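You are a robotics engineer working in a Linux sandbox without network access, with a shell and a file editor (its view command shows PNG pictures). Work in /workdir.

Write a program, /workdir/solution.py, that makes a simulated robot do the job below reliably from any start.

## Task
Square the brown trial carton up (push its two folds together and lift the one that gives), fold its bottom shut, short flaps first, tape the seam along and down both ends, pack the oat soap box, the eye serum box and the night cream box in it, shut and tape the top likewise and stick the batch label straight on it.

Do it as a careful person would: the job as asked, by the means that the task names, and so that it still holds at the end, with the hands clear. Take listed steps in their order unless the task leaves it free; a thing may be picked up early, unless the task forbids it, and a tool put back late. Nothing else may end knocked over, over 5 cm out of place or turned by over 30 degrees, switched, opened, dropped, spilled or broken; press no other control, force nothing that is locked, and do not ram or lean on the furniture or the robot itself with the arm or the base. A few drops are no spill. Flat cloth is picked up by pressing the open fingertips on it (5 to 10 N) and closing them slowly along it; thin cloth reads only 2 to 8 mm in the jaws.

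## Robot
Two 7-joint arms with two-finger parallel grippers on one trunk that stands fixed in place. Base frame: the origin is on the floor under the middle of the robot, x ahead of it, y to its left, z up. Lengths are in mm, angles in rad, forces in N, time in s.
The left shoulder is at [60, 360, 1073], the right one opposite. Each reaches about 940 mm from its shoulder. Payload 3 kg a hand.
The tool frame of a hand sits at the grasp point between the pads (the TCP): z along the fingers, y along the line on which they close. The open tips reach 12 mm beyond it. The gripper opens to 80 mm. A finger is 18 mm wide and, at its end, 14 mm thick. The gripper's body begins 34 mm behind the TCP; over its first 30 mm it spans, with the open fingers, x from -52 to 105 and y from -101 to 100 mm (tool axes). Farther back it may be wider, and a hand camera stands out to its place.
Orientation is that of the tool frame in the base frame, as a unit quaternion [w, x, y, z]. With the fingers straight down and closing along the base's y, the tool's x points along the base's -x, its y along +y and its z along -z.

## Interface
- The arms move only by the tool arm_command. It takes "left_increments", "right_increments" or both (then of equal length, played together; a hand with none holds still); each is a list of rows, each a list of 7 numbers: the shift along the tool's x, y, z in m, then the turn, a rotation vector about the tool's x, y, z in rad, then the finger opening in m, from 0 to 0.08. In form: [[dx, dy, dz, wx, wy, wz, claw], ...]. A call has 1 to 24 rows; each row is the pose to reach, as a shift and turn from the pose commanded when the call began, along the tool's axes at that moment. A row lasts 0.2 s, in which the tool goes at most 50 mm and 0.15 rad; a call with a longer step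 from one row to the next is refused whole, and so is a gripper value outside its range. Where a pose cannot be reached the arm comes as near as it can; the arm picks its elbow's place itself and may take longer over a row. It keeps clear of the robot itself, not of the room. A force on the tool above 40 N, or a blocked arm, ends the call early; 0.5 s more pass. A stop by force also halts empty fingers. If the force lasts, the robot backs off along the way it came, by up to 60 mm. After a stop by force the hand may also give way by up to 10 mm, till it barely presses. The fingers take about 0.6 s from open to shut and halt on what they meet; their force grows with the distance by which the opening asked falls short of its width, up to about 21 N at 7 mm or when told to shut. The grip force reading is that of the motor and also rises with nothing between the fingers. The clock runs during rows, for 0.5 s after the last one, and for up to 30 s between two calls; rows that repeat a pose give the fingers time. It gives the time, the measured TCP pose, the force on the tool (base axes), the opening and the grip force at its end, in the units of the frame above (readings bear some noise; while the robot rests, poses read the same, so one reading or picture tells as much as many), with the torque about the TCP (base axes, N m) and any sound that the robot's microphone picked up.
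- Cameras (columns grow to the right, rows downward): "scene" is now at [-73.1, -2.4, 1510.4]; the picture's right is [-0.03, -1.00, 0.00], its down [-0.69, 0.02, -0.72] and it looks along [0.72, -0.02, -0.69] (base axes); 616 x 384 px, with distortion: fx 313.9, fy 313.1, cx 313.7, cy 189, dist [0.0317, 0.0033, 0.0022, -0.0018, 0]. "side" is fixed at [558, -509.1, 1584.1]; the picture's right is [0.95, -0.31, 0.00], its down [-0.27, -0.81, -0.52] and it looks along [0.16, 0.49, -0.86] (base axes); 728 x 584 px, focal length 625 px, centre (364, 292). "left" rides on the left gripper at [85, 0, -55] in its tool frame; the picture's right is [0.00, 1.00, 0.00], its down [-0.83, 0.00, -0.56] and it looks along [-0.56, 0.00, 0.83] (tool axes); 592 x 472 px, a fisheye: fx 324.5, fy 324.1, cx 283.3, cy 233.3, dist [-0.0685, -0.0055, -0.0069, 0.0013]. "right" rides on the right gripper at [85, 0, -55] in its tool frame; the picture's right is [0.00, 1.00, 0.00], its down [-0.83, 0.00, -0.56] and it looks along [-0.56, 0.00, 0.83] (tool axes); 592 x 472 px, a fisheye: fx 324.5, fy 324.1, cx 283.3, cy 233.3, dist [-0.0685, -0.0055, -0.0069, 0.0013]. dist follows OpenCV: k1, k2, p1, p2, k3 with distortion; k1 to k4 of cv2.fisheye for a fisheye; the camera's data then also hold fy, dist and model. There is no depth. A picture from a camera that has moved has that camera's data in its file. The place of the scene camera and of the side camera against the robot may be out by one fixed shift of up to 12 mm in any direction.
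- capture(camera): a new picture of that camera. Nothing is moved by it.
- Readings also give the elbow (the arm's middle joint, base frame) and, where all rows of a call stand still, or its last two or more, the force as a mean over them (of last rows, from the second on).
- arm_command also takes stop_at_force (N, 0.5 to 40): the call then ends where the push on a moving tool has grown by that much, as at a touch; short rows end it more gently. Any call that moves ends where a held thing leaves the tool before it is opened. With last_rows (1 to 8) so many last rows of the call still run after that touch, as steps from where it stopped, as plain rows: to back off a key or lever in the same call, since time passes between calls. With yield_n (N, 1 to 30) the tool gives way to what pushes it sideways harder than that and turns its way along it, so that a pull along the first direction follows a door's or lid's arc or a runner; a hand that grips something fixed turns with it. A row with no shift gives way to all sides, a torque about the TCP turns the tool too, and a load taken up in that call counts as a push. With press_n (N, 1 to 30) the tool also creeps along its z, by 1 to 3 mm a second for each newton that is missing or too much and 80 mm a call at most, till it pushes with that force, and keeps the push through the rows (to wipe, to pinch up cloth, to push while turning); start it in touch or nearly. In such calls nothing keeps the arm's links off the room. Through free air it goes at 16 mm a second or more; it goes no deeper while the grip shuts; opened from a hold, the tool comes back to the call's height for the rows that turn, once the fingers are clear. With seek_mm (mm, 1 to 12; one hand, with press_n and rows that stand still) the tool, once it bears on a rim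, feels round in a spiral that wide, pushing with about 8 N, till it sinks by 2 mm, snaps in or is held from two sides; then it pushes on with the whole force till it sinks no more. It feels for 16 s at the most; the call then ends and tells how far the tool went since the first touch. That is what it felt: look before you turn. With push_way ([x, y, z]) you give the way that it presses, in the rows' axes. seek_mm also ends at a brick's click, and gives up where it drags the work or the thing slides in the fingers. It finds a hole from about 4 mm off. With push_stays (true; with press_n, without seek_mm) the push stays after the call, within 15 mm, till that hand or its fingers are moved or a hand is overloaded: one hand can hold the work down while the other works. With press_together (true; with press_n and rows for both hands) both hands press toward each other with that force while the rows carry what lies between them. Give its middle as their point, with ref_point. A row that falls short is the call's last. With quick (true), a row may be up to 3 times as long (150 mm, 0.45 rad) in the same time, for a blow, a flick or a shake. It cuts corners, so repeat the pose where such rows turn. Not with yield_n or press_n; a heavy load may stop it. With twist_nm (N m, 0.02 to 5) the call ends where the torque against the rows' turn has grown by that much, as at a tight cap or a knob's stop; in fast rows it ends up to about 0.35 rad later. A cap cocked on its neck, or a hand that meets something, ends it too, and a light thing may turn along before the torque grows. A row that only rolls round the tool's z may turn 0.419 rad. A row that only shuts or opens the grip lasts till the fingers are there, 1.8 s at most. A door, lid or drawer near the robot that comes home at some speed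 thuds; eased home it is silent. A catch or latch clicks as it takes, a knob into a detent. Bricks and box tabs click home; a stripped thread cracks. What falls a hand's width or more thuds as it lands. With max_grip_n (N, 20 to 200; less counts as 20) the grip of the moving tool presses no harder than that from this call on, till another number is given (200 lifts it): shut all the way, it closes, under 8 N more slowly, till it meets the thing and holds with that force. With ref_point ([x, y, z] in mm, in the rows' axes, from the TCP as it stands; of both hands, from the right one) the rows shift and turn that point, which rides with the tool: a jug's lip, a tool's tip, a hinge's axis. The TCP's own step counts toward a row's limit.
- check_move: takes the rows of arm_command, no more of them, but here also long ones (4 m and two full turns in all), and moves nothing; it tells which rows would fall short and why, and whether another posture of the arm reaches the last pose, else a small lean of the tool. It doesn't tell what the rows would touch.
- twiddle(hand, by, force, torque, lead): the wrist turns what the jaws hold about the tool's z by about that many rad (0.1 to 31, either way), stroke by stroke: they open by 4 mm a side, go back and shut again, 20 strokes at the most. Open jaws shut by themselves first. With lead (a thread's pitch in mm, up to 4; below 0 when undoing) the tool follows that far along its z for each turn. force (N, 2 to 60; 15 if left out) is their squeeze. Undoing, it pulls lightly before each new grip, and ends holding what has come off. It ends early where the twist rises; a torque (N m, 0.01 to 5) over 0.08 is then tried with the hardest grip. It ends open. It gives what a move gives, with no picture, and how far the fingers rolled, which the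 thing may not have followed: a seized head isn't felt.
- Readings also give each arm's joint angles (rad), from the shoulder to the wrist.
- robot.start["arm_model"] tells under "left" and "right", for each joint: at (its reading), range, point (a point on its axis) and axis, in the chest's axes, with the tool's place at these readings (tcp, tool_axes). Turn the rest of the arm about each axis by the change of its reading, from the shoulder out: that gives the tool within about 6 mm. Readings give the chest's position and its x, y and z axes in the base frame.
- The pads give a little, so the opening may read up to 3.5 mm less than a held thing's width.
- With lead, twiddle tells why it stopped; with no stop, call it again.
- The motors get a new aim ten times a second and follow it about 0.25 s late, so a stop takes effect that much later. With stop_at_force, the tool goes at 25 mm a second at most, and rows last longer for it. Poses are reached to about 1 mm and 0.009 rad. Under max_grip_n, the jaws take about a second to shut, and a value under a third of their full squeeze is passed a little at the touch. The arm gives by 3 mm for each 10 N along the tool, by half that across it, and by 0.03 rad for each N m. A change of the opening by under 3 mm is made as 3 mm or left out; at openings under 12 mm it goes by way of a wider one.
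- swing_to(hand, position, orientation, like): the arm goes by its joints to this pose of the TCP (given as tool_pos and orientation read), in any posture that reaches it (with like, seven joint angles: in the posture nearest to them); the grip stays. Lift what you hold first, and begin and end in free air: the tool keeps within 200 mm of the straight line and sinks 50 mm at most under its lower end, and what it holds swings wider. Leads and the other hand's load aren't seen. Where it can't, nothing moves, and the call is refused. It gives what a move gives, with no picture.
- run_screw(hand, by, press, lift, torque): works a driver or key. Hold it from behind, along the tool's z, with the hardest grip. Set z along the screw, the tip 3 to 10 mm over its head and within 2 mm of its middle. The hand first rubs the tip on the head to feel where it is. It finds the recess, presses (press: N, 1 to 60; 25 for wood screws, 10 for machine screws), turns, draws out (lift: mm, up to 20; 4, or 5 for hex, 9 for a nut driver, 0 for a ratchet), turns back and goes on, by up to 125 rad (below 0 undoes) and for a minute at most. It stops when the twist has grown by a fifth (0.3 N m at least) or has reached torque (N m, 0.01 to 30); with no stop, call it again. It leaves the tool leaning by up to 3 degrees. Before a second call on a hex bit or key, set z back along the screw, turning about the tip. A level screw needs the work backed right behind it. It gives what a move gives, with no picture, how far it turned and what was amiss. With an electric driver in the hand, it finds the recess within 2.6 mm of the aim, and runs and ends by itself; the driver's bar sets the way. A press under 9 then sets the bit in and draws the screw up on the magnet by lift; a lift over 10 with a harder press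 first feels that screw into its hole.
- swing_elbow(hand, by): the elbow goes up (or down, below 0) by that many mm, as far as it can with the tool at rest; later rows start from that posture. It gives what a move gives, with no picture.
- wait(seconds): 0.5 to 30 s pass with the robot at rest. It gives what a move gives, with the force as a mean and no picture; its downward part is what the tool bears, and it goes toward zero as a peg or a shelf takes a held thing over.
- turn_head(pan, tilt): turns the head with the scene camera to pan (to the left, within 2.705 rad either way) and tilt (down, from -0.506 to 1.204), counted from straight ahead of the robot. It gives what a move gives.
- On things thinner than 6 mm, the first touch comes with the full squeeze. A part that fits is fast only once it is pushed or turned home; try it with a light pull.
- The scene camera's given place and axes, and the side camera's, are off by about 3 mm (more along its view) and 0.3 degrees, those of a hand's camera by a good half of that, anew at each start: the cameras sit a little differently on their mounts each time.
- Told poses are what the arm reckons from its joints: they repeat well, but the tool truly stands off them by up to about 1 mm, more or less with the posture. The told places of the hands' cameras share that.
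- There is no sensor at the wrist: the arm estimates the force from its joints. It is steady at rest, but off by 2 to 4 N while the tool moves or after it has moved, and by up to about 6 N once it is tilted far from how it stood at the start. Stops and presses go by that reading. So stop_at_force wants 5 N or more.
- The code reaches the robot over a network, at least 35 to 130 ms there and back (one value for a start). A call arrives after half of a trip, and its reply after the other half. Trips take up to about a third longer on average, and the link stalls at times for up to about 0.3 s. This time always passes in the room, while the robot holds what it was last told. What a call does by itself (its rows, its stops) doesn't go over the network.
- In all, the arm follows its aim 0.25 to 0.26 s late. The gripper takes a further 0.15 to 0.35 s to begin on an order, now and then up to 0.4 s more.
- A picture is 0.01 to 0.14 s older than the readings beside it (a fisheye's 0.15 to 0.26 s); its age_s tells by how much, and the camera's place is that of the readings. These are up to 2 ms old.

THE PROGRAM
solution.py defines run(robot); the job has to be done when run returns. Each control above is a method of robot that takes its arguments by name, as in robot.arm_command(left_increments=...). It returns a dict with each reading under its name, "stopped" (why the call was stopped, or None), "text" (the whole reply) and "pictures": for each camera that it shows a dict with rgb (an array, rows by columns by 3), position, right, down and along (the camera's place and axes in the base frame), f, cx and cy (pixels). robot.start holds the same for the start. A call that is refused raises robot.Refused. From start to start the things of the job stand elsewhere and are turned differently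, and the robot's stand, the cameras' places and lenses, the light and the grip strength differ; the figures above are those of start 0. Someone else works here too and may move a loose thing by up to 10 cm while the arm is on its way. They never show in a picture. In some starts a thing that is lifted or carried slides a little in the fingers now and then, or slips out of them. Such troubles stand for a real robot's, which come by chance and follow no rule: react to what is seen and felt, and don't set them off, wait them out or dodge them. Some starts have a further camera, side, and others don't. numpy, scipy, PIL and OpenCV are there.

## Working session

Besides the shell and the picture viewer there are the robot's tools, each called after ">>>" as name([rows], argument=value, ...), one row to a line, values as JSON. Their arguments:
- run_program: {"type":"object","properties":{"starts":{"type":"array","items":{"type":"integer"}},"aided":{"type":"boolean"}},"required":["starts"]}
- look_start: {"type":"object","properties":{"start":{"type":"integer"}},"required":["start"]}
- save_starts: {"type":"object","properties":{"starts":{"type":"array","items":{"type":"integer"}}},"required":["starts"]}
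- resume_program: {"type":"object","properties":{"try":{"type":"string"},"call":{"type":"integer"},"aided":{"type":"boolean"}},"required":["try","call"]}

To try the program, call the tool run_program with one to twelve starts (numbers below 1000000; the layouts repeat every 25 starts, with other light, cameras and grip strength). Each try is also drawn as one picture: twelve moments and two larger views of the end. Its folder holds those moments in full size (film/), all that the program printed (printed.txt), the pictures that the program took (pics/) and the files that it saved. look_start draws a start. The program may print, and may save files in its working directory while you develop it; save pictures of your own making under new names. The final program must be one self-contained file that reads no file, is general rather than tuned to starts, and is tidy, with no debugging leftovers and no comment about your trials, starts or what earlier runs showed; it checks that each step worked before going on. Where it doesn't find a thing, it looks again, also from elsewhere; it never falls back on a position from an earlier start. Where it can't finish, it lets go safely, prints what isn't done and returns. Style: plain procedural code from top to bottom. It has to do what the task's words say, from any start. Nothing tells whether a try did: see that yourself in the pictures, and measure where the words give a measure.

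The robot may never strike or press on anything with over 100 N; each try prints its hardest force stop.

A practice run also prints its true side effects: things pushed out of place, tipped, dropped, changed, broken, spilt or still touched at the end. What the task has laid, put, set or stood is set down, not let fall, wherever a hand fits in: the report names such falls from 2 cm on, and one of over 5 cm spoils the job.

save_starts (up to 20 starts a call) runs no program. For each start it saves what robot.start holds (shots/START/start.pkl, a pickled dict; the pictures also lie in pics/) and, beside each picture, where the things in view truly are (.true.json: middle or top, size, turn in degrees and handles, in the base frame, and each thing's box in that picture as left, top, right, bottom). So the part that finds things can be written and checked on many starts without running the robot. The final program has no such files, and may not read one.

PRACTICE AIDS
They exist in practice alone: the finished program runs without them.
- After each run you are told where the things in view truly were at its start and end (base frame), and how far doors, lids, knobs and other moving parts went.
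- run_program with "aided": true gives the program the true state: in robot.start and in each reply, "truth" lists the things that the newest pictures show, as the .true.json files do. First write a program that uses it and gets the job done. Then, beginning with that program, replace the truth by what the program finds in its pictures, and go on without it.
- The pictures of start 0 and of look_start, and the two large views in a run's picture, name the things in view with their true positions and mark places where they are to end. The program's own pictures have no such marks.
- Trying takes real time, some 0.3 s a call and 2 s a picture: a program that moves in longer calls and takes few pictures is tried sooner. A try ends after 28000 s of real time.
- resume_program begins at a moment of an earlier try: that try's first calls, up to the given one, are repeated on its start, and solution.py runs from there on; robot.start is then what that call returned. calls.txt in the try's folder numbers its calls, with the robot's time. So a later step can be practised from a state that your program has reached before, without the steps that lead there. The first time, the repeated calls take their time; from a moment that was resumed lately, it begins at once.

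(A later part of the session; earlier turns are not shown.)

>>> run_program(starts=[528,700,701,702,703,704,705,706,707,708,709,710])

```text
start 528: the program ran to its end; ended at 1446 s after 675 calls; force stops 0; side effects: none; picture: runs/114_start528/film.png
truly, at the start (base frame, mm): oat soap box middle [664.0, -316.0, 745.0], turned 43.0 degrees; brown trial carton inside top [677.0, 139.0, 808.0], turned -88.0 degrees; eye serum box middle [795.0, -206.0, 747.0], turned 50.0 degrees; night cream box middle [769.0, -316.0, 750.0], turned -54.0 degrees; batch label middle [725.0, 349.0, 805.0], turned -87.0 degrees; brown trial carton left bottom flap middle [636.0, 173.0, 738.0], turned to 0.0 degrees (shut 90.0, open 0.0); brown trial carton front bottom flap middle [633.0, 137.0, 732.0], turned to 0.0 degrees (shut 90.0, open 0.0); brown trial carton left wall middle [721.0, 175.0, 738.0], turned to 2.0 degrees (shut 90.0, open 0.0); brown trial carton right bottom flap middle [642.0, -48.0, 734.0], turned to -0.0 degrees (shut 90.0, open 0.0); brown trial carton back bottom flap middle [637.0, -13.0, 741.0], turned to 0.0 degrees (shut 90.0, open 0.0); label feeder middle [751.0, 350.0, 767.0], turned -87.0 degrees; brown trial carton right wall middle [727.0, -45.0, 734.0], turned to 2.0 degrees (shut 90.0, open 0.0); brown trial carton back wall middle [726.0, -10.0, 741.0], turned to 178.0 degrees (shut 90.0, open 0.0); brown trial carton left top flap middle [806.0, 178.0, 738.0], turned to 0.0 degrees (shut 90.0, open 0.0); brown trial carton front top flap middle [811.0, 143.0, 732.0], turned to 0.0 degrees (shut 90.0, open 0.0); brown trial carton right top flap middle [812.0, -42.0, 734.0], turned to -0.0 degrees (shut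 90.0, open 0.0)
truly, at the end (base frame, mm): brown trial carton middle [749.0, -3.0, 782.0], turned -139.0 degrees; oat soap box middle [677.0, 78.0, 749.0], turned 133.0 degrees; brown trial carton inside top [699.0, 56.0, 738.0], turned -139.0 degrees; eye serum box middle [686.0, 69.0, 786.0], turned 132.0 degrees; night cream box middle [729.0, 23.0, 754.0], turned 133.0 degrees; batch label middle [725.0, 349.0, 805.0], turned -87.0 degrees; label feeder middle [751.0, 350.0, 767.0], turned -87.0 degrees; blue tape gun middle [774.0, 453.0, 776.0], turned 2.0 degrees; brown trial carton back top flap middle [663.0, 92.0, 861.0], turned to 42.9 degrees (shut 90.0, open 0.0)
truly, parts that move: brown trial carton left bottom flap turns from 90 (shut) to 0 (open) degrees: 0 at the start, 0 to 151 on the way, 89.9 at the end; brown trial carton front bottom flap turns from 90 (shut) to 0 (open) degrees: 0 at the start, -76 to 90.4 on the way, 90.2 at the end; brown trial carton left wall turns from 90 (shut) to 0 (open) degrees: 2 at the start, 2 to 135 on the way, 88.7 at the end; brown trial carton right bottom flap turns from 90 (shut) to 0 (open) degrees: -0 at the start, -0 to 154.6 on the way, 89.9 at the end; brown trial carton back bottom flap turns from 90 (shut) to 0 (open) degrees: 0 at the start, -75.1 to 90.3 on the way, 90.2 at the end; brown trial carton right wall turns from 90 (shut) to 0 (open) degrees: 2 at the start, 2 to 135 on the way, 88.7 at the end; brown trial carton back wall turns from 90 (shut) to 0 (open) degrees: 178 at the start, 45 to 178 on the way, 91.3 at the end; brown trial carton left top flap turns from 90 (shut) to 0 (open) degrees: 0 at the start, 0 to 151.8 on the way, 89.2 at the end
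Stopped: the tape gun was not found. Not done: tape the top, slide the carton clear, lay the label on, press the label down, put the tape gun back, take the hands clear.

start 700: the program ran to its end; ended at 1562 s after 687 calls; force stops 0; side effects: none; picture: runs/114_start700/film.png
truly, at the start (base frame, mm): oat soap box middle [609.0, -346.0, 745.0], turned 164.0 degrees; brown trial carton inside top [690.0, 105.0, 808.0], turned -90.0 degrees; eye serum box middle [826.0, -206.0, 747.0], turned -142.0 degrees; night cream box middle [751.0, -374.0, 750.0], turned -60.0 degrees; batch label middle [675.0, 315.0, 805.0], turned -90.0 degrees; brown trial carton left bottom flap middle [650.0, 140.0, 738.0], turned to 0.0 degrees (shut 90.0, open 0.0); brown trial carton front bottom flap middle [646.0, 105.0, 732.0], turned to 0.0 degrees (shut 90.0, open 0.0); label feeder middle [701.0, 315.0, 767.0], turned -90.0 degrees; brown trial carton left wall middle [735.0, 140.0, 738.0], turned to 2.0 degrees (shut 90.0, open 0.0); brown trial carton right bottom flap middle [650.0, -80.0, 734.0], turned to -0.0 degrees (shut 90.0, open 0.0); brown trial carton back bottom flap middle [646.0, -45.0, 741.0], turned to 0.0 degrees (shut 90.0, open 0.0); brown trial carton right wall middle [735.0, -80.0, 734.0], turned to 2.0 degrees (shut 90.0, open 0.0); brown trial carton back wall middle [735.0, -45.0, 741.0], turned to 178.0 degrees (shut 90.0, open 0.0); brown trial carton left top flap middle [820.0, 140.0, 738.0], turned to 0.0 degrees (shut 90.0, open 0.0); brown trial carton front top flap middle [824.0, 105.0, 732.0], turned to 0.0 degrees (shut 90.0, open 0.0)
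truly, at the end (base frame, mm): brown trial carton middle [782.0, -31.0, 782.0], turned -90.0 degrees; oat soap box middle [676.0, -30.0, 748.0], turned 0.0 degrees; brown trial carton inside top [705.0, -30.0, 738.0], turned -90.0 degrees; eye serum box middle [687.0, -31.0, 786.0], turned 0.0 degrees; night cream box middle [749.0, -30.0, 754.0], turned -90.0 degrees; batch label middle [673.0, -26.0, 835.0], turned -180.0 degrees; label feeder middle [700.0, 315.0, 767.0], turned -90.0 degrees; blue tape gun middle [762.0, 476.0, 759.0], turned 11.0 degrees; brown trial carton right top flap middle [705.0, -105.0, 829.0], turned to 89.9 degrees (shut 90.0, open 0.0)
truly, parts that move: brown trial carton left bottom flap turns from 90 (shut) to 0 (open) degrees: 0 at the start, 0 to 149.9 on the way, 89.7 at the end; brown trial carton front bottom flap turns from 90 (shut) to 0 (open) degrees: 0 at the start, -75.8 to 90.3 on the way, 90 at the end; brown trial carton left wall turns from 90 (shut) to 0 (open) degrees: 2 at the start, 2 to 135 on the way, 89.5 at the end; brown trial carton right bottom flap turns from 90 (shut) to 0 (open) degrees: -0 at the start, -0 to 151.8 on the way, 89.7 at the end; brown trial carton back bottom flap turns from 90 (shut) to 0 (open) degrees: 0 at the start, -74.8 to 90.3 on the way, 90 at the end; brown trial carton right wall turns from 90 (shut) to 0 (open) degrees: 2 at the start, 2 to 135 on the way, 89.5 at the end; brown trial carton back wall turns from 90 (shut) to 0 (open) degrees: 178 at the start, 45 to 178 on the way, 90.5 at the end; brown trial carton left top flap turns from 90 (shut) to 0 (open) degrees: 0 at the start, 0 to 149.4 on the way, 89.9 at the end
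The carton is packed, taped and labelled.

start 701: the program ran to its end; ended at 1540 s after 675 calls; force stops 0; side effects: none; picture: runs/114_start701/film.png
truly, at the start (base frame, mm): brown trial carton middle [677.0, 213.0, 732.0], turned -71.0 degrees; oat soap box middle [753.0, -102.0, 745.0], turned 145.0 degrees; brown trial carton inside top [635.0, 199.0, 808.0], turned -71.0 degrees; eye serum box middle [587.0, -90.0, 747.0], turned -91.0 degrees; night cream box middle [623.0, -197.0, 750.0], turned 135.0 degrees; batch label middle [651.0, 448.0, 805.0], turned -82.0 degrees; brown trial carton left bottom flap middle [585.0, 220.0, 738.0], turned to 0.0 degrees (shut 90.0, open 0.0); brown trial carton front bottom flap middle [593.0, 185.0, 732.0], turned to 0.0 degrees (shut 90.0, open 0.0); brown trial carton left wall middle [666.0, 247.0, 738.0], turned to 2.0 degrees (shut 90.0, open 0.0); brown trial carton back bottom flap middle [641.0, 43.0, 741.0], turned to 0.0 degrees (shut 90.0, open 0.0); brown trial carton back wall middle [725.0, 71.0, 741.0], turned to 178.0 degrees (shut 90.0, open 0.0); label feeder middle [677.0, 452.0, 767.0], turned -82.0 degrees; brown trial carton left top flap middle [746.0, 274.0, 738.0], turned to 0.0 degrees (shut 90.0, open 0.0); brown trial carton front top flap middle [761.0, 242.0, 732.0], turned to 0.0 degrees (shut 90.0, open 0.0); brown trial carton back top flap middle [809.0, 100.0, 741.0], turned to 0.0 degrees (shut 90.0, open 0.0)
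truly, at the end (base frame, mm): brown trial carton middle [784.0, 1.0, 782.0], turned -92.0 degrees; oat soap box middle [677.0, 1.0, 748.0], turned -180.0 degrees; brown trial carton inside top [707.0, 3.0, 738.0], turned -92.0 degrees; eye serum box middle [688.0, 1.0, 786.0], turned 0.0 degrees; night cream box middle [752.0, 0.0, 753.0], turned 90.0 degrees; batch label middle [675.0, 5.0, 835.0], turned 179.0 degrees; label feeder middle [677.0, 452.0, 767.0], turned -82.0 degrees
truly, parts that move: brown trial carton left bottom flap turns from 90 (shut) to 0 (open) degrees: 0 at the start, 0 to 152.4 on the way, 89.7 at the end; brown trial carton front bottom flap turns from 90 (shut) to 0 (open) degrees: 0 at the start, -76 to 90.3 on the way, 90 at the end; brown trial carton left wall turns from 90 (shut) to 0 (open) degrees: 2 at the start, 2 to 135 on the way, 88.4 at the end; brown trial carton back bottom flap turns from 90 (shut) to 0 (open) degrees: 0 at the start, -75.8 to 90.3 on the way, 90 at the end; brown trial carton back wall turns from 90 (shut) to 0 (open) degrees: 178 at the start, 45 to 178 on the way, 91.6 at the end; brown trial carton left top flap turns from 90 (shut) to 0 (open) degrees: 0 at the start, 0 to 150.9 on the way, 89.9 at the end; brown trial carton front top flap turns from 90 (shut) to 0 (open) degrees: 0 at the start, -75 to 90.3 on the way, 90.2 at the end; brown trial carton back top flap turns from 90 (shut) to 0 (open) degrees: 0 at the start, -75 to 90.3 on the way, 90.2 at the end
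The carton is packed, taped and labelled.

start 702: the program ran to its end; ended at 1544 s after 690 calls; force stops 0; side effects: none; picture: runs/114_start702/film.png
truly, at the start (base frame, mm): oat soap box middle [617.0, -418.0, 745.0], turned -3.0 degrees; brown trial carton inside top [690.0, 105.0, 808.0], turned -90.0 degrees; eye serum box middle [833.0, -316.0, 747.0], turned 118.0 degrees; night cream box middle [730.0, -294.0, 750.0], turned 59.0 degrees; batch label middle [675.0, 315.0, 805.0], turned -90.0 degrees; brown trial carton right bottom flap middle [650.0, -80.0, 734.0], turned to -0.0 degrees (shut 90.0, open 0.0); brown trial carton back bottom flap middle [646.0, -45.0, 741.0], turned to 0.0 degrees (shut 90.0, open 0.0); brown trial carton left bottom flap middle [650.0, 140.0, 738.0], turned to 0.0 degrees (shut 90.0, open 0.0); label feeder middle [701.0, 315.0, 767.0], turned -90.0 degrees; brown trial carton right wall middle [735.0, -80.0, 734.0], turned to 2.0 degrees (shut 90.0, open 0.0); brown trial carton front bottom flap middle [646.0, 105.0, 732.0], turned to 0.0 degrees (shut 90.0, open 0.0); brown trial carton back wall middle [735.0, -45.0, 741.0], turned to 178.0 degrees (shut 90.0, open 0.0); brown trial carton left wall middle [735.0, 140.0, 738.0], turned to 2.0 degrees (shut 90.0, open 0.0); brown trial carton back top flap middle [824.0, -45.0, 741.0], turned to 0.0 degrees (shut 90.0, open 0.0); brown trial carton left top flap middle [820.0, 140.0, 738.0], turned to 0.0 degrees (shut 90.0, open 0.0)
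truly, at the end (base frame, mm): brown trial carton middle [783.0, -19.0, 782.0], turned -92.0 degrees; oat soap box middle [675.0, -20.0, 748.0], turned 180.0 degrees; brown trial carton inside top [706.0, -17.0, 738.0], turned -92.0 degrees; eye serum box middle [686.0, -20.0, 786.0], turned 180.0 degrees; night cream box middle [751.0, -20.0, 753.0], turned 0.0 degrees; batch label middle [673.0, -17.0, 835.0], turned 179.0 degrees; label feeder middle [701.0, 315.0, 767.0], turned -90.0 degrees; blue tape gun middle [762.0, 477.0, 759.0], turned 11.0 degrees
truly, parts that move: brown trial carton right bottom flap turns from 90 (shut) to 0 (open) degrees: -0 at the start, -0 to 153.8 on the way, 89.7 at the end; brown trial carton back bottom flap turns from 90 (shut) to 0 (open) degrees: 0 at the start, -75.1 to 90.3 on the way, 90 at the end; brown trial carton left bottom flap turns from 90 (shut) to 0 (open) degrees: 0 at the start, 0 to 152.2 on the way, 89.7 at the end; brown trial carton right wall turns from 90 (shut) to 0 (open) degrees: 2 at the start, 2 to 92.4 on the way, 88.4 at the end; brown trial carton front bottom flap turns from 90 (shut) to 0 (open) degrees: 0 at the start, -75.8 to 90.3 on the way, 90 at the end; brown trial carton back wall turns from 90 (shut) to 0 (open) degrees: 178 at the start, 45 to 178 on the way, 91.6 at the end; brown trial carton left wall turns from 90 (shut) to 0 (open) degrees: 2 at the start, 2 to 135 on the way, 88.4 at the end; brown trial carton back top flap turns from 90 (shut) to 0 (open) degrees: 0 at the start, -75.4 to 90.3 on the way, 90.2 at the end
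The carton is packed, taped and labelled.

start 703: the program ran to its end; ended at 1481 s after 656 calls; force stops 0; side effects: none; picture: runs/114_start703/film.png
truly, at the start (base frame, mm): oat soap box middle [664.0, -316.0, 745.0], turned 43.0 degrees; brown trial carton inside top [677.0, 139.0, 808.0], turned -88.0 degrees; eye serum box middle [795.0, -206.0, 747.0], turned 50.0 degrees; night cream box middle [770.0, -316.0, 750.0], turned -54.0 degrees; batch label middle [725.0, 349.0, 805.0], turned -87.0 degrees; brown trial carton right bottom flap middle [642.0, -47.0, 734.0], turned to -0.0 degrees (shut 90.0, open 0.0); brown trial carton left bottom flap middle [636.0, 173.0, 738.0], turned to 0.0 degrees (shut 90.0, open 0.0); brown trial carton back bottom flap middle [637.0, -12.0, 741.0], turned to 0.0 degrees (shut 90.0, open 0.0); brown trial carton right wall middle [727.0, -45.0, 734.0], turned to 2.0 degrees (shut 90.0, open 0.0); brown trial carton front bottom flap middle [633.0, 138.0, 732.0], turned to 0.0 degrees (shut 90.0, open 0.0); label feeder middle [751.0, 350.0, 767.0], turned -87.0 degrees; brown trial carton back wall middle [726.0, -10.0, 741.0], turned to 178.0 degrees (shut 90.0, open 0.0); brown trial carton left wall middle [721.0, 175.0, 738.0], turned to 2.0 degrees (shut 90.0, open 0.0); brown trial carton right top flap middle [812.0, -42.0, 734.0], turned to -0.0 degrees (shut 90.0, open 0.0); brown trial carton back top flap middle [815.0, -7.0, 741.0], turned to 0.0 degrees (shut 90.0, open 0.0); brown trial carton left top flap middle [806.0, 178.0, 738.0], turned to 0.0 degrees (shut 90.0, open 0.0)
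truly, at the end (base frame, mm): brown trial carton middle [783.0, 0.0, 782.0], turned -91.0 degrees; oat soap box middle [675.0, 0.0, 748.0], turned -179.0 degrees; brown trial carton inside top [706.0, 1.0, 738.0], turned -91.0 degrees; eye serum box middle [686.0, 0.0, 786.0], turned -179.0 degrees; night cream box middle [748.0, 1.0, 753.0], turned -89.0 degrees; batch label middle [675.0, 2.0, 835.0], turned 180.0 degrees; label feeder middle [750.0, 350.0, 767.0], turned -87.0 degrees
truly, parts that move: brown trial carton right bottom flap turns from 90 (shut) to 0 (open) degrees: -0 at the start, -0 to 153.3 on the way, 89.7 at the end; brown trial carton left bottom flap turns from 90 (shut) to 0 (open) degrees: 0 at the start, 0 to 148.1 on the way, 89.7 at the end; brown trial carton back bottom flap turns from 90 (shut) to 0 (open) degrees: 0 at the start, -73.8 to 90.3 on the way, 90 at the end; brown trial carton right wall turns from 90 (shut) to 0 (open) degrees: 2 at the start, 2 to 135 on the way, 89.1 at the end; brown trial carton front bottom flap turns from 90 (shut) to 0 (open) degrees: 0 at the start, -75.9 to 90.3 on the way, 90 at the end; brown trial carton back wall turns from 90 (shut) to 0 (open) degrees: 178 at the start, 45 to 178 on the way, 90.9 at the end; brown trial carton left wall turns from 90 (shut) to 0 (open) degrees: 2 at the start, 2 to 135 on the way, 89.1 at the end; brown trial carton right top flap turns from 90 (shut) to 0 (open) degrees: -0 at the start, -0 to 150.7 on the way, 89.9 at the end
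The carton is packed, taped and labelled.

start 704: the program ran to its end; ended at 1539 s after 655 calls; force stops 0; side effects: none; picture: runs/114_start704/film.png
truly, at the start (base frame, mm): oat soap box middle [752.0, -197.0, 745.0], turned 66.0 degrees; brown trial carton inside top [661.0, 310.0, 808.0], turned -104.0 degrees; eye serum box middle [802.0, -38.0, 747.0], turned 96.0 degrees; night cream box middle [671.0, -23.0, 750.0], turned 63.0 degrees; batch label middle [696.0, 505.0, 805.0], turned -94.0 degrees; brown trial carton front bottom flap middle [618.0, 321.0, 732.0], turned to 0.0 degrees (shut 90.0, open 0.0); brown trial carton left bottom flap middle [630.0, 354.0, 738.0], turned to 0.0 degrees (shut 90.0, open 0.0); brown trial carton back bottom flap middle [582.0, 175.0, 741.0], turned to 0.0 degrees (shut 90.0, open 0.0); brown trial carton right bottom flap middle [577.0, 140.0, 734.0], turned to -0.0 degrees (shut 90.0, open 0.0); brown trial carton left wall middle [713.0, 333.0, 738.0], turned to 2.0 degrees (shut 90.0, open 0.0); brown trial carton back wall middle [668.0, 154.0, 741.0], turned to 178.0 degrees (shut 90.0, open 0.0); brown trial carton right wall middle [659.0, 120.0, 734.0], turned to 2.0 degrees (shut 90.0, open 0.0); label feeder middle [722.0, 504.0, 767.0], turned -94.0 degrees
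truly, at the end (base frame, mm): brown trial carton middle [783.0, 33.0, 782.0], turned -91.0 degrees; oat soap box middle [675.0, 32.0, 748.0], turned -180.0 degrees; brown trial carton inside top [706.0, 34.0, 738.0], turned -91.0 degrees; eye serum box middle [686.0, 33.0, 786.0], turned -180.0 degrees; night cream box middle [752.0, 33.0, 754.0], turned 0.0 degrees; batch label middle [676.0, 36.0, 835.0], turned 180.0 degrees; label feeder middle [722.0, 504.0, 767.0], turned -94.0 degrees
truly, parts that move: brown trial carton front bottom flap turns from 90 (shut) to 0 (open) degrees: 0 at the start, -75.5 to 90.3 on the way, 90 at the end; brown trial carton left bottom flap turns from 90 (shut) to 0 (open) degrees: 0 at the start, 0 to 150.6 on the way, 89.7 at the end; brown trial carton back bottom flap turns from 90 (shut) to 0 (open) degrees: 0 at the start, -75.1 to 90.4 on the way, 90 at the end; brown trial carton right bottom flap turns from 90 (shut) to 0 (open) degrees: -0 at the start, -0 to 154.2 on the way, 89.7 at the end; brown trial carton left wall turns from 90 (shut) to 0 (open) degrees: 2 at the start, 2 to 135 on the way, 89.3 at the end; brown trial carton back wall turns from 90 (shut) to 0 (open) degrees: 178 at the start, 45 to 178 on the way, 90.7 at the end; brown trial carton right wall turns from 90 (shut) to 0 (open) degrees: 2 at the start, 2 to 135 on the way, 89.3 at the end; brown trial carton right top flap turns from 90 (shut) to 0 (open) degrees: -0 at the start, -0 to 154.3 on the way, 90.6 at the end
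The carton is packed, taped and labelled.

start 705: the program ran to its end; ended at 1490 s after 663 calls; force stops 0; side effects: none; picture: runs/114_start705/film.png
truly, at the start (base frame, mm): oat soap box middle [796.0, -222.0, 745.0], turned 121.0 degrees; brown trial carton inside top [639.0, 75.0, 808.0], turned -76.0 degrees; eye serum box middle [794.0, -347.0, 747.0], turned -157.0 degrees; night cream box middle [609.0, -287.0, 750.0], turned 179.0 degrees; batch label middle [678.0, 305.0, 805.0], turned -94.0 degrees; brown trial carton left bottom flap middle [592.0, 100.0, 738.0], turned to 0.0 degrees (shut 90.0, open 0.0); brown trial carton left wall middle [674.0, 119.0, 738.0], turned to 2.0 degrees (shut 90.0, open 0.0); brown trial carton front bottom flap middle [596.0, 65.0, 732.0], turned to 0.0 degrees (shut 90.0, open 0.0); label feeder middle [704.0, 303.0, 767.0], turned -94.0 degrees; brown trial carton left top flap middle [757.0, 139.0, 738.0], turned to 0.0 degrees (shut 90.0, open 0.0); brown trial carton front top flap middle [769.0, 106.0, 732.0], turned to 0.0 degrees (shut 90.0, open 0.0); brown trial carton back bottom flap middle [631.0, -81.0, 741.0], turned to 0.0 degrees (shut 90.0, open 0.0); brown trial carton back wall middle [717.0, -60.0, 741.0], turned to 178.0 degrees (shut 90.0, open 0.0); brown trial carton right bottom flap middle [643.0, -114.0, 734.0], turned to -0.0 degrees (shut 90.0, open 0.0); brown trial carton back top flap middle [804.0, -40.0, 741.0], turned to 0.0 degrees (shut 90.0, open 0.0); brown trial carton right wall middle [726.0, -95.0, 734.0], turned to 2.0 degrees (shut 90.0, open 0.0)
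truly, at the end (base frame, mm): brown trial carton middle [784.0, -32.0, 782.0], turned -91.0 degrees; oat soap box middle [674.0, -31.0, 748.0], turned 180.0 degrees; brown trial carton inside top [707.0, -30.0, 738.0], turned -91.0 degrees; eye serum box middle [686.0, -31.0, 786.0], turned 0.0 degrees; night cream box middle [754.0, -32.0, 753.0], turned 90.0 degrees; batch label middle [676.0, -32.0, 835.0], turned 179.0 degrees; label feeder middle [704.0, 303.0, 767.0], turned -94.0 degrees; blue tape gun middle [762.0, 477.0, 759.0], turned 11.0 degrees; brown trial carton right top flap middle [704.0, -106.0, 829.0], turned to 90.0 degrees (shut 90.0, open 0.0)
truly, parts that move: brown trial carton left bottom flap turns from 90 (shut) to 0 (open) degrees: 0 at the start, 0 to 153.5 on the way, 89.7 at the end; brown trial carton left wall turns from 90 (shut) to 0 (open) degrees: 2 at the start, 2 to 135 on the way, 88.4 at the end; brown trial carton front bottom flap turns from 90 (shut) to 0 (open) degrees: 0 at the start, -76.1 to 90.3 on the way, 90 at the end; brown trial carton left top flap turns from 90 (shut) to 0 (open) degrees: 0 at the start, 0 to 151.7 on the way, 90 at the end; brown trial carton front top flap turns from 90 (shut) to 0 (open) degrees: 0 at the start, -75.4 to 90.3 on the way, 90.3 at the end; brown trial carton back bottom flap turns from 90 (shut) to 0 (open) degrees: 0 at the start, -76.8 to 90.3 on the way, 90 at the end; brown trial carton back wall turns from 90 (shut) to 0 (open) degrees: 178 at the start, 45 to 178 on the way, 91.6 at the end; brown trial carton right bottom flap turns from 90 (shut) to 0 (open) degrees: -0 at the start, -0 to 150.4 on the way, 89.7 at the end
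The carton is packed, taped and labelled.

start 706: the program ran to its end; ended at 1522 s after 658 calls; force stops 0; side effects: none; picture: runs/114_start706/film.png
truly, at the start (base frame, mm): brown trial carton middle [649.0, 132.0, 732.0], turned -83.0 degrees; oat soap box middle [705.0, -218.0, 745.0], turned 170.0 degrees; brown trial carton inside top [604.0, 127.0, 808.0], turned -83.0 degrees; eye serum box middle [660.0, -355.0, 747.0], turned 44.0 degrees; night cream box middle [872.0, -130.0, 750.0], turned 46.0 degrees; batch label middle [710.0, 342.0, 805.0], turned -87.0 degrees; brown trial carton left bottom flap middle [560.0, 157.0, 738.0], turned to 0.0 degrees (shut 90.0, open 0.0); brown trial carton front bottom flap middle [560.0, 122.0, 732.0], turned to 0.0 degrees (shut 90.0, open 0.0); brown trial carton left wall middle [645.0, 167.0, 738.0], turned to 2.0 degrees (shut 90.0, open 0.0); brown trial carton left top flap middle [729.0, 177.0, 738.0], turned to 0.0 degrees (shut 90.0, open 0.0); brown trial carton back bottom flap middle [578.0, -27.0, 741.0], turned to 0.0 degrees (shut 90.0, open 0.0); label feeder middle [736.0, 343.0, 767.0], turned -87.0 degrees; brown trial carton front top flap middle [737.0, 142.0, 732.0], turned to 0.0 degrees (shut 90.0, open 0.0); brown trial carton back wall middle [666.0, -17.0, 741.0], turned to 178.0 degrees (shut 90.0, open 0.0); brown trial carton back top flap middle [754.0, -7.0, 741.0], turned to 0.0 degrees (shut 90.0, open 0.0)
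truly, at the end (base frame, mm): brown trial carton middle [785.0, 0.0, 782.0], turned -92.0 degrees; oat soap box middle [677.0, 0.0, 748.0], turned -1.0 degrees; brown trial carton inside top [708.0, 2.0, 738.0], turned -92.0 degrees; eye serum box middle [688.0, 1.0, 786.0], turned 180.0 degrees; night cream box middle [751.0, 0.0, 753.0], turned 0.0 degrees; batch label middle [677.0, 1.0, 835.0], turned 179.0 degrees; label feeder middle [736.0, 343.0, 767.0], turned -87.0 degrees; blue tape gun middle [762.0, 526.0, 759.0], turned 11.0 degrees
truly, parts that move: brown trial carton left bottom flap turns from 90 (shut) to 0 (open) degrees: 0 at the start, 0 to 150.4 on the way, 89.7 at the end; brown trial carton front bottom flap turns from 90 (shut) to 0 (open) degrees: 0 at the start, -76.3 to 90.3 on the way, 90 at the end; brown trial carton left wall turns from 90 (shut) to 0 (open) degrees: 2 at the start, 2 to 135 on the way, 88.4 at the end; brown trial carton left top flap turns from 90 (shut) to 0 (open) degrees: 0 at the start, 0 to 150.6 on the way, 89.9 at the end; brown trial carton back bottom flap turns from 90 (shut) to 0 (open) degrees: 0 at the start, -75.4 to 90.3 on the way, 90 at the end; brown trial carton front top flap turns from 90 (shut) to 0 (open) degrees: 0 at the start, -74.3 to 90.3 on the way, 90.2 at the end; brown trial carton back wall turns from 90 (shut) to 0 (open) degrees: 178 at the start, 45 to 178 on the way, 91.6 at the end; brown trial carton back top flap turns from 90 (shut) to 0 (open) degrees: 0 at the start, -75.9 to 90.3 on the way, 90.2 at the end
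The carton is packed, taped and labelled.

start 707: the program ran to its end; ended at 735 s after 399 calls; force stops 0; side effects: none; picture: runs/114_start707/film.png
truly, at the start (base frame, mm): brown trial carton middle [714.0, 209.0, 732.0], turned -89.0 degrees; oat soap box middle [626.0, -234.0, 745.0], turned -31.0 degrees; brown trial carton inside top [669.0, 208.0, 808.0], turned -89.0 degrees; eye serum box middle [840.0, -170.0, 747.0], turned -99.0 degrees; night cream box middle [629.0, -118.0, 750.0], turned -146.0 degrees; batch label middle [713.0, 453.0, 805.0], turned -94.0 degrees; brown trial carton right bottom flap middle [633.0, 22.0, 734.0], turned to -0.0 degrees (shut 90.0, open 0.0); brown trial carton left bottom flap middle [628.0, 242.0, 738.0], turned to 0.0 degrees (shut 90.0, open 0.0); brown trial carton back bottom flap middle [628.0, 57.0, 741.0], turned to 0.0 degrees (shut 90.0, open 0.0); brown trial carton front bottom flap middle [625.0, 207.0, 732.0], turned to 0.0 degrees (shut 90.0, open 0.0); brown trial carton back wall middle [717.0, 59.0, 741.0], turned to 178.0 degrees (shut 90.0, open 0.0); brown trial carton left wall middle [713.0, 244.0, 738.0], turned to 2.0 degrees (shut 90.0, open 0.0); label feeder middle [739.0, 451.0, 767.0], turned -94.0 degrees; brown trial carton back top flap middle [806.0, 61.0, 741.0], turned to 0.0 degrees (shut 90.0, open 0.0); brown trial carton left top flap middle [798.0, 246.0, 738.0], turned to 0.0 degrees (shut 90.0, open 0.0); brown trial carton front top flap middle [802.0, 211.0, 732.0], turned to 0.0 degrees (shut 90.0, open 0.0)
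truly, at the end (base frame, mm): brown trial carton middle [612.0, 114.0, 856.0], turned -140.0 degrees; oat soap box middle [611.0, -363.0, 745.0], turned 0.0 degrees; eye serum box middle [808.0, -363.0, 747.0], turned -180.0 degrees; night cream box middle [704.0, -363.0, 750.0], turned 180.0 degrees; batch label middle [713.0, 453.0, 805.0], turned -94.0 degrees; blue tape gun middle [632.0, 598.0, 779.0], turned 67.0 degrees; brown trial carton front bottom flap middle [628.0, 93.0, 935.0], turned to 43.3 degrees (shut 90.0, open 0.0); label feeder middle [739.0, 451.0, 767.0], turned -94.0 degrees; brown trial carton left bottom flap middle [717.0, 101.0, 904.0], turned to 88.7 degrees (shut 90.0, open 0.0); brown trial carton left wall middle [746.0, 125.0, 856.0], turned to 89.3 degrees (shut 90.0, open 0.0)
truly, parts that move: brown trial carton right bottom flap turns from 90 (shut) to 0 (open) degrees: -0 at the start, -0 to 152.1 on the way, 89.2 at the end; brown trial carton left bottom flap turns from 90 (shut) to 0 (open) degrees: 0 at the start, 0 to 151.4 on the way, 88.7 at the end; brown trial carton back bottom flap turns from 90 (shut) to 0 (open) degrees: 0 at the start, -75.9 to 82.6 on the way, 45.3 at the end; brown trial carton front bottom flap turns from 90 (shut) to 0 (open) degrees: 0 at the start, -76.8 to 78.5 on the way, 43.3 at the end; brown trial carton back wall turns from 90 (shut) to 0 (open) degrees: 178 at the start, 45 to 178 on the way, 90.7 at the end; brown trial carton left wall turns from 90 (shut) to 0 (open) degrees: 2 at the start, 2 to 135 on the way, 89.3 at the end; brown trial carton back top flap turns from 90 (shut) to 0 (open) degrees: 0 at the start, 0 to 1.7 on the way, 1.7 at the end; brown trial carton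 left top flap turns from 90 (shut) to 0 (open) degrees: 0 at the start, 0 to 0 on the way, 0 at the end
Stopped: the tape gun was not found. Not done: tape the bottom, slide the carton clear, turn it on its side, turn it upright, open out its top, pack the oat soap box, pack the night cream box, pack the eye serum box, fold the top shut, tape the top, slide the carton clear, lay the label on, press the label down, put the tape gun back, take the hands clear.

start 708: the program ran to its end; ended at 2097 s after 960 calls; force stops 0; side effects: none; picture: runs/114_start708/film.png
truly, at the start (base frame, mm): brown trial carton middle [735.0, 155.0, 732.0], turned -90.0 degrees; oat soap box middle [692.0, -361.0, 745.0], turned 23.0 degrees; brown trial carton inside top [690.0, 155.0, 808.0], turned -90.0 degrees; eye serum box middle [720.0, -165.0, 747.0], turned 89.0 degrees; night cream box middle [816.0, -144.0, 750.0], turned 92.0 degrees; batch label middle [675.0, 365.0, 805.0], turned -90.0 degrees; label feeder middle [701.0, 365.0, 767.0], turned -90.0 degrees; brown trial carton left bottom flap middle [650.0, 190.0, 738.0], turned to 0.0 degrees (shut 90.0, open 0.0); brown trial carton front bottom flap middle [646.0, 155.0, 732.0], turned to 0.0 degrees (shut 90.0, open 0.0); brown trial carton left wall middle [735.0, 190.0, 738.0], turned to 2.0 degrees (shut 90.0, open 0.0); brown trial carton back bottom flap middle [646.0, 5.0, 741.0], turned to 0.0 degrees (shut 90.0, open 0.0); blue tape gun middle [764.0, 519.0, 759.0], turned 10.0 degrees; brown trial carton left top flap middle [820.0, 190.0, 738.0], turned to 0.0 degrees (shut 90.0, open 0.0); brown trial carton front top flap middle [824.0, 155.0, 732.0], turned to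 0.0 degrees (shut 90.0, open 0.0); brown trial carton back wall middle [735.0, 5.0, 741.0], turned to 178.0 degrees (shut 90.0, open 0.0)
truly, at the end (base frame, mm): brown trial carton middle [783.0, -1.0, 782.0], turned -91.0 degrees; oat soap box middle [674.0, -2.0, 748.0], turned -179.0 degrees; brown trial carton inside top [706.0, 0.0, 738.0], turned -91.0 degrees; eye serum box middle [695.0, -7.0, 793.0], turned 1.0 degrees; night cream box middle [751.0, -2.0, 759.0], turned 1.0 degrees; batch label middle [673.0, 3.0, 835.0], turned 180.0 degrees; label feeder middle [701.0, 365.0, 767.0], turned -90.0 degrees; blue tape gun middle [761.0, 528.0, 759.0], turned 11.0 degrees
truly, parts that move: brown trial carton left bottom flap turns from 90 (shut) to 0 (open) degrees: 0 at the start, 0 to 147.4 on the way, 89.7 at the end; brown trial carton front bottom flap turns from 90 (shut) to 0 (open) degrees: 0 at the start, -77.1 to 90.4 on the way, 90 at the end; brown trial carton left wall turns from 90 (shut) to 0 (open) degrees: 2 at the start, 2 to 135 on the way, 89.5 at the end; brown trial carton back bottom flap turns from 90 (shut) to 0 (open) degrees: 0 at the start, -75.1 to 90.4 on the way, 90 at the end; brown trial carton left top flap turns from 90 (shut) to 0 (open) degrees: 0 at the start, 0 to 147.2 on the way, 90 at the end; brown trial carton front top flap turns from 90 (shut) to 0 (open) degrees: 0 at the start, -74.7 to 90.4 on the way, 90.3 at the end; brown trial carton back wall turns from 90 (shut) to 0 (open) degrees: 178 at the start, 45 to 178 on the way, 90.5 at the end; brown trial carton back top flap turns from 90 (shut) to 0 (open) degrees: 0 at the start, -75.9 to 90.4 on the way, 90.2 at the end
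The carton is packed, taped and labelled.

start 709: the program ran to its end; ended at 1529 s after 684 calls; force stops 0; side effects: none; picture: runs/114_start709/film.png
truly, at the start (base frame, mm): brown trial carton middle [682.0, 62.0, 732.0], turned -86.0 degrees; oat soap box middle [732.0, -362.0, 745.0], turned 148.0 degrees; brown trial carton inside top [638.0, 59.0, 808.0], turned -86.0 degrees; eye serum box middle [864.0, -295.0, 747.0], turned 161.0 degrees; night cream box middle [681.0, -264.0, 750.0], turned -44.0 degrees; batch label middle [720.0, 308.0, 805.0], turned -101.0 degrees; brown trial carton left bottom flap middle [595.0, 91.0, 738.0], turned to 0.0 degrees (shut 90.0, open 0.0); brown trial carton front bottom flap middle [594.0, 56.0, 732.0], turned to 0.0 degrees (shut 90.0, open 0.0); brown trial carton left wall middle [680.0, 97.0, 738.0], turned to 2.0 degrees (shut 90.0, open 0.0); label feeder middle [745.0, 303.0, 767.0], turned -101.0 degrees; brown trial carton left top flap middle [764.0, 104.0, 738.0], turned to 0.0 degrees (shut 90.0, open 0.0); brown trial carton back bottom flap middle [605.0, -94.0, 741.0], turned to 0.0 degrees (shut 90.0, open 0.0); brown trial carton front top flap middle [771.0, 69.0, 732.0], turned to 0.0 degrees (shut 90.0, open 0.0); brown trial carton back wall middle [693.0, -87.0, 741.0], turned to 178.0 degrees (shut 90.0, open 0.0); brown trial carton back top flap middle [782.0, -81.0, 741.0], turned to 0.0 degrees (shut 90.0, open 0.0)
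truly, at the end (base frame, mm): brown trial carton middle [784.0, -21.0, 782.0], turned -91.0 degrees; oat soap box middle [675.0, -19.0, 748.0], turned -1.0 degrees; brown trial carton inside top [708.0, -20.0, 738.0], turned -91.0 degrees; eye serum box middle [687.0, -20.0, 787.0], turned 0.0 degrees; night cream box middle [741.0, -27.0, 754.0], turned -93.0 degrees; batch label middle [673.0, -16.0, 835.0], turned 179.0 degrees; label feeder middle [745.0, 303.0, 767.0], turned -101.0 degrees
truly, parts that move: brown trial carton left bottom flap turns from 90 (shut) to 0 (open) degrees: 0 at the start, 0 to 150.8 on the way, 89.7 at the end; brown trial carton front bottom flap turns from 90 (shut) to 0 (open) degrees: 0 at the start, -76.1 to 90.3 on the way, 90 at the end; brown trial carton left wall turns from 90 (shut) to 0 (open) degrees: 2 at the start, 2 to 135 on the way, 89.3 at the end; brown trial carton left top flap turns from 90 (shut) to 0 (open) degrees: 0 at the start, 0 to 151.9 on the way, 89.9 at the end; brown trial carton back bottom flap turns from 90 (shut) to 0 (open) degrees: 0 at the start, -74.2 to 90.3 on the way, 90 at the end; brown trial carton front top flap turns from 90 (shut) to 0 (open) degrees: 0 at the start, -75.2 to 90.3 on the way, 90.2 at the end; brown trial carton back wall turns from 90 (shut) to 0 (open) degrees: 178 at the start, 45 to 178 on the way, 90.7 at the end; brown trial carton back top flap turns from 90 (shut) to 0 (open) degrees: 0 at the start, -74.4 to 90.3 on the way, 90.2 at the end
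The carton is packed, taped and labelled.

start 710: the program ran to its end; ended at 1563 s after 703 calls; force stops 1, the hardest at 40 N; side effects: none; picture: runs/114_start710/film.png
truly, at the start (base frame, mm): oat soap box middle [820.0, -60.0, 745.0], turned -92.0 degrees; brown trial carton inside top [690.0, 255.0, 808.0], turned -90.0 degrees; eye serum box middle [759.0, -195.0, 747.0], turned -42.0 degrees; night cream box middle [643.0, -265.0, 750.0], turned -14.0 degrees; batch label middle [675.0, 465.0, 805.0], turned -90.0 degrees; brown trial carton left bottom flap middle [650.0, 290.0, 738.0], turned to 0.0 degrees (shut 90.0, open 0.0); brown trial carton front bottom flap middle [646.0, 255.0, 732.0], turned to 0.0 degrees (shut 90.0, open 0.0); brown trial carton right bottom flap middle [650.0, 70.0, 734.0], turned to -0.0 degrees (shut 90.0, open 0.0); brown trial carton right wall middle [735.0, 70.0, 734.0], turned to 2.0 degrees (shut 90.0, open 0.0); brown trial carton back bottom flap middle [646.0, 105.0, 741.0], turned to 0.0 degrees (shut 90.0, open 0.0); brown trial carton back wall middle [735.0, 105.0, 741.0], turned to 178.0 degrees (shut 90.0, open 0.0); brown trial carton right top flap middle [820.0, 70.0, 734.0], turned to -0.0 degrees (shut 90.0, open 0.0); brown trial carton left wall middle [735.0, 290.0, 738.0], turned to 2.0 degrees (shut 90.0, open 0.0); label feeder middle [701.0, 465.0, 767.0], turned -90.0 degrees; brown trial carton back top flap middle [824.0, 105.0, 741.0], turned to 0.0 degrees (shut 90.0, open 0.0)
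truly, at the end (base frame, mm): brown trial carton middle [785.0, 0.0, 782.0], turned -91.0 degrees; oat soap box middle [676.0, -1.0, 748.0], turned 0.0 degrees; brown trial carton inside top [708.0, 1.0, 738.0], turned -91.0 degrees; eye serum box middle [687.0, -1.0, 786.0], turned 1.0 degrees; night cream box middle [750.0, 0.0, 754.0], turned -90.0 degrees; batch label middle [673.0, 3.0, 835.0], turned 180.0 degrees; label feeder middle [701.0, 465.0, 767.0], turned -90.0 degrees
truly, parts that move: brown trial carton left bottom flap turns from 90 (shut) to 0 (open) degrees: 0 at the start, 0 to 149.5 on the way, 89.7 at the end; brown trial carton front bottom flap turns from 90 (shut) to 0 (open) degrees: 0 at the start, -76.2 to 90.3 on the way, 90 at the end; brown trial carton right bottom flap turns from 90 (shut) to 0 (open) degrees: -0 at the start, -0 to 153.4 on the way, 89.7 at the end; brown trial carton right wall turns from 90 (shut) to 0 (open) degrees: 2 at the start, 2 to 135 on the way, 89.3 at the end; brown trial carton back bottom flap turns from 90 (shut) to 0 (open) degrees: 0 at the start, -74.8 to 90.3 on the way, 90 at the end; brown trial carton back wall turns from 90 (shut) to 0 (open) degrees: 178 at the start, 45 to 178 on the way, 90.7 at the end; brown trial carton right top flap turns from 90 (shut) to 0 (open) degrees: -0 at the start, -0 to 153.5 on the way, 90 at the end; brown trial carton left wall turns from 90 (shut) to 0 (open) degrees: 2 at the start, 2 to 135 on the way, 89.3 at the end
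The carton is packed, taped and labelled.
```

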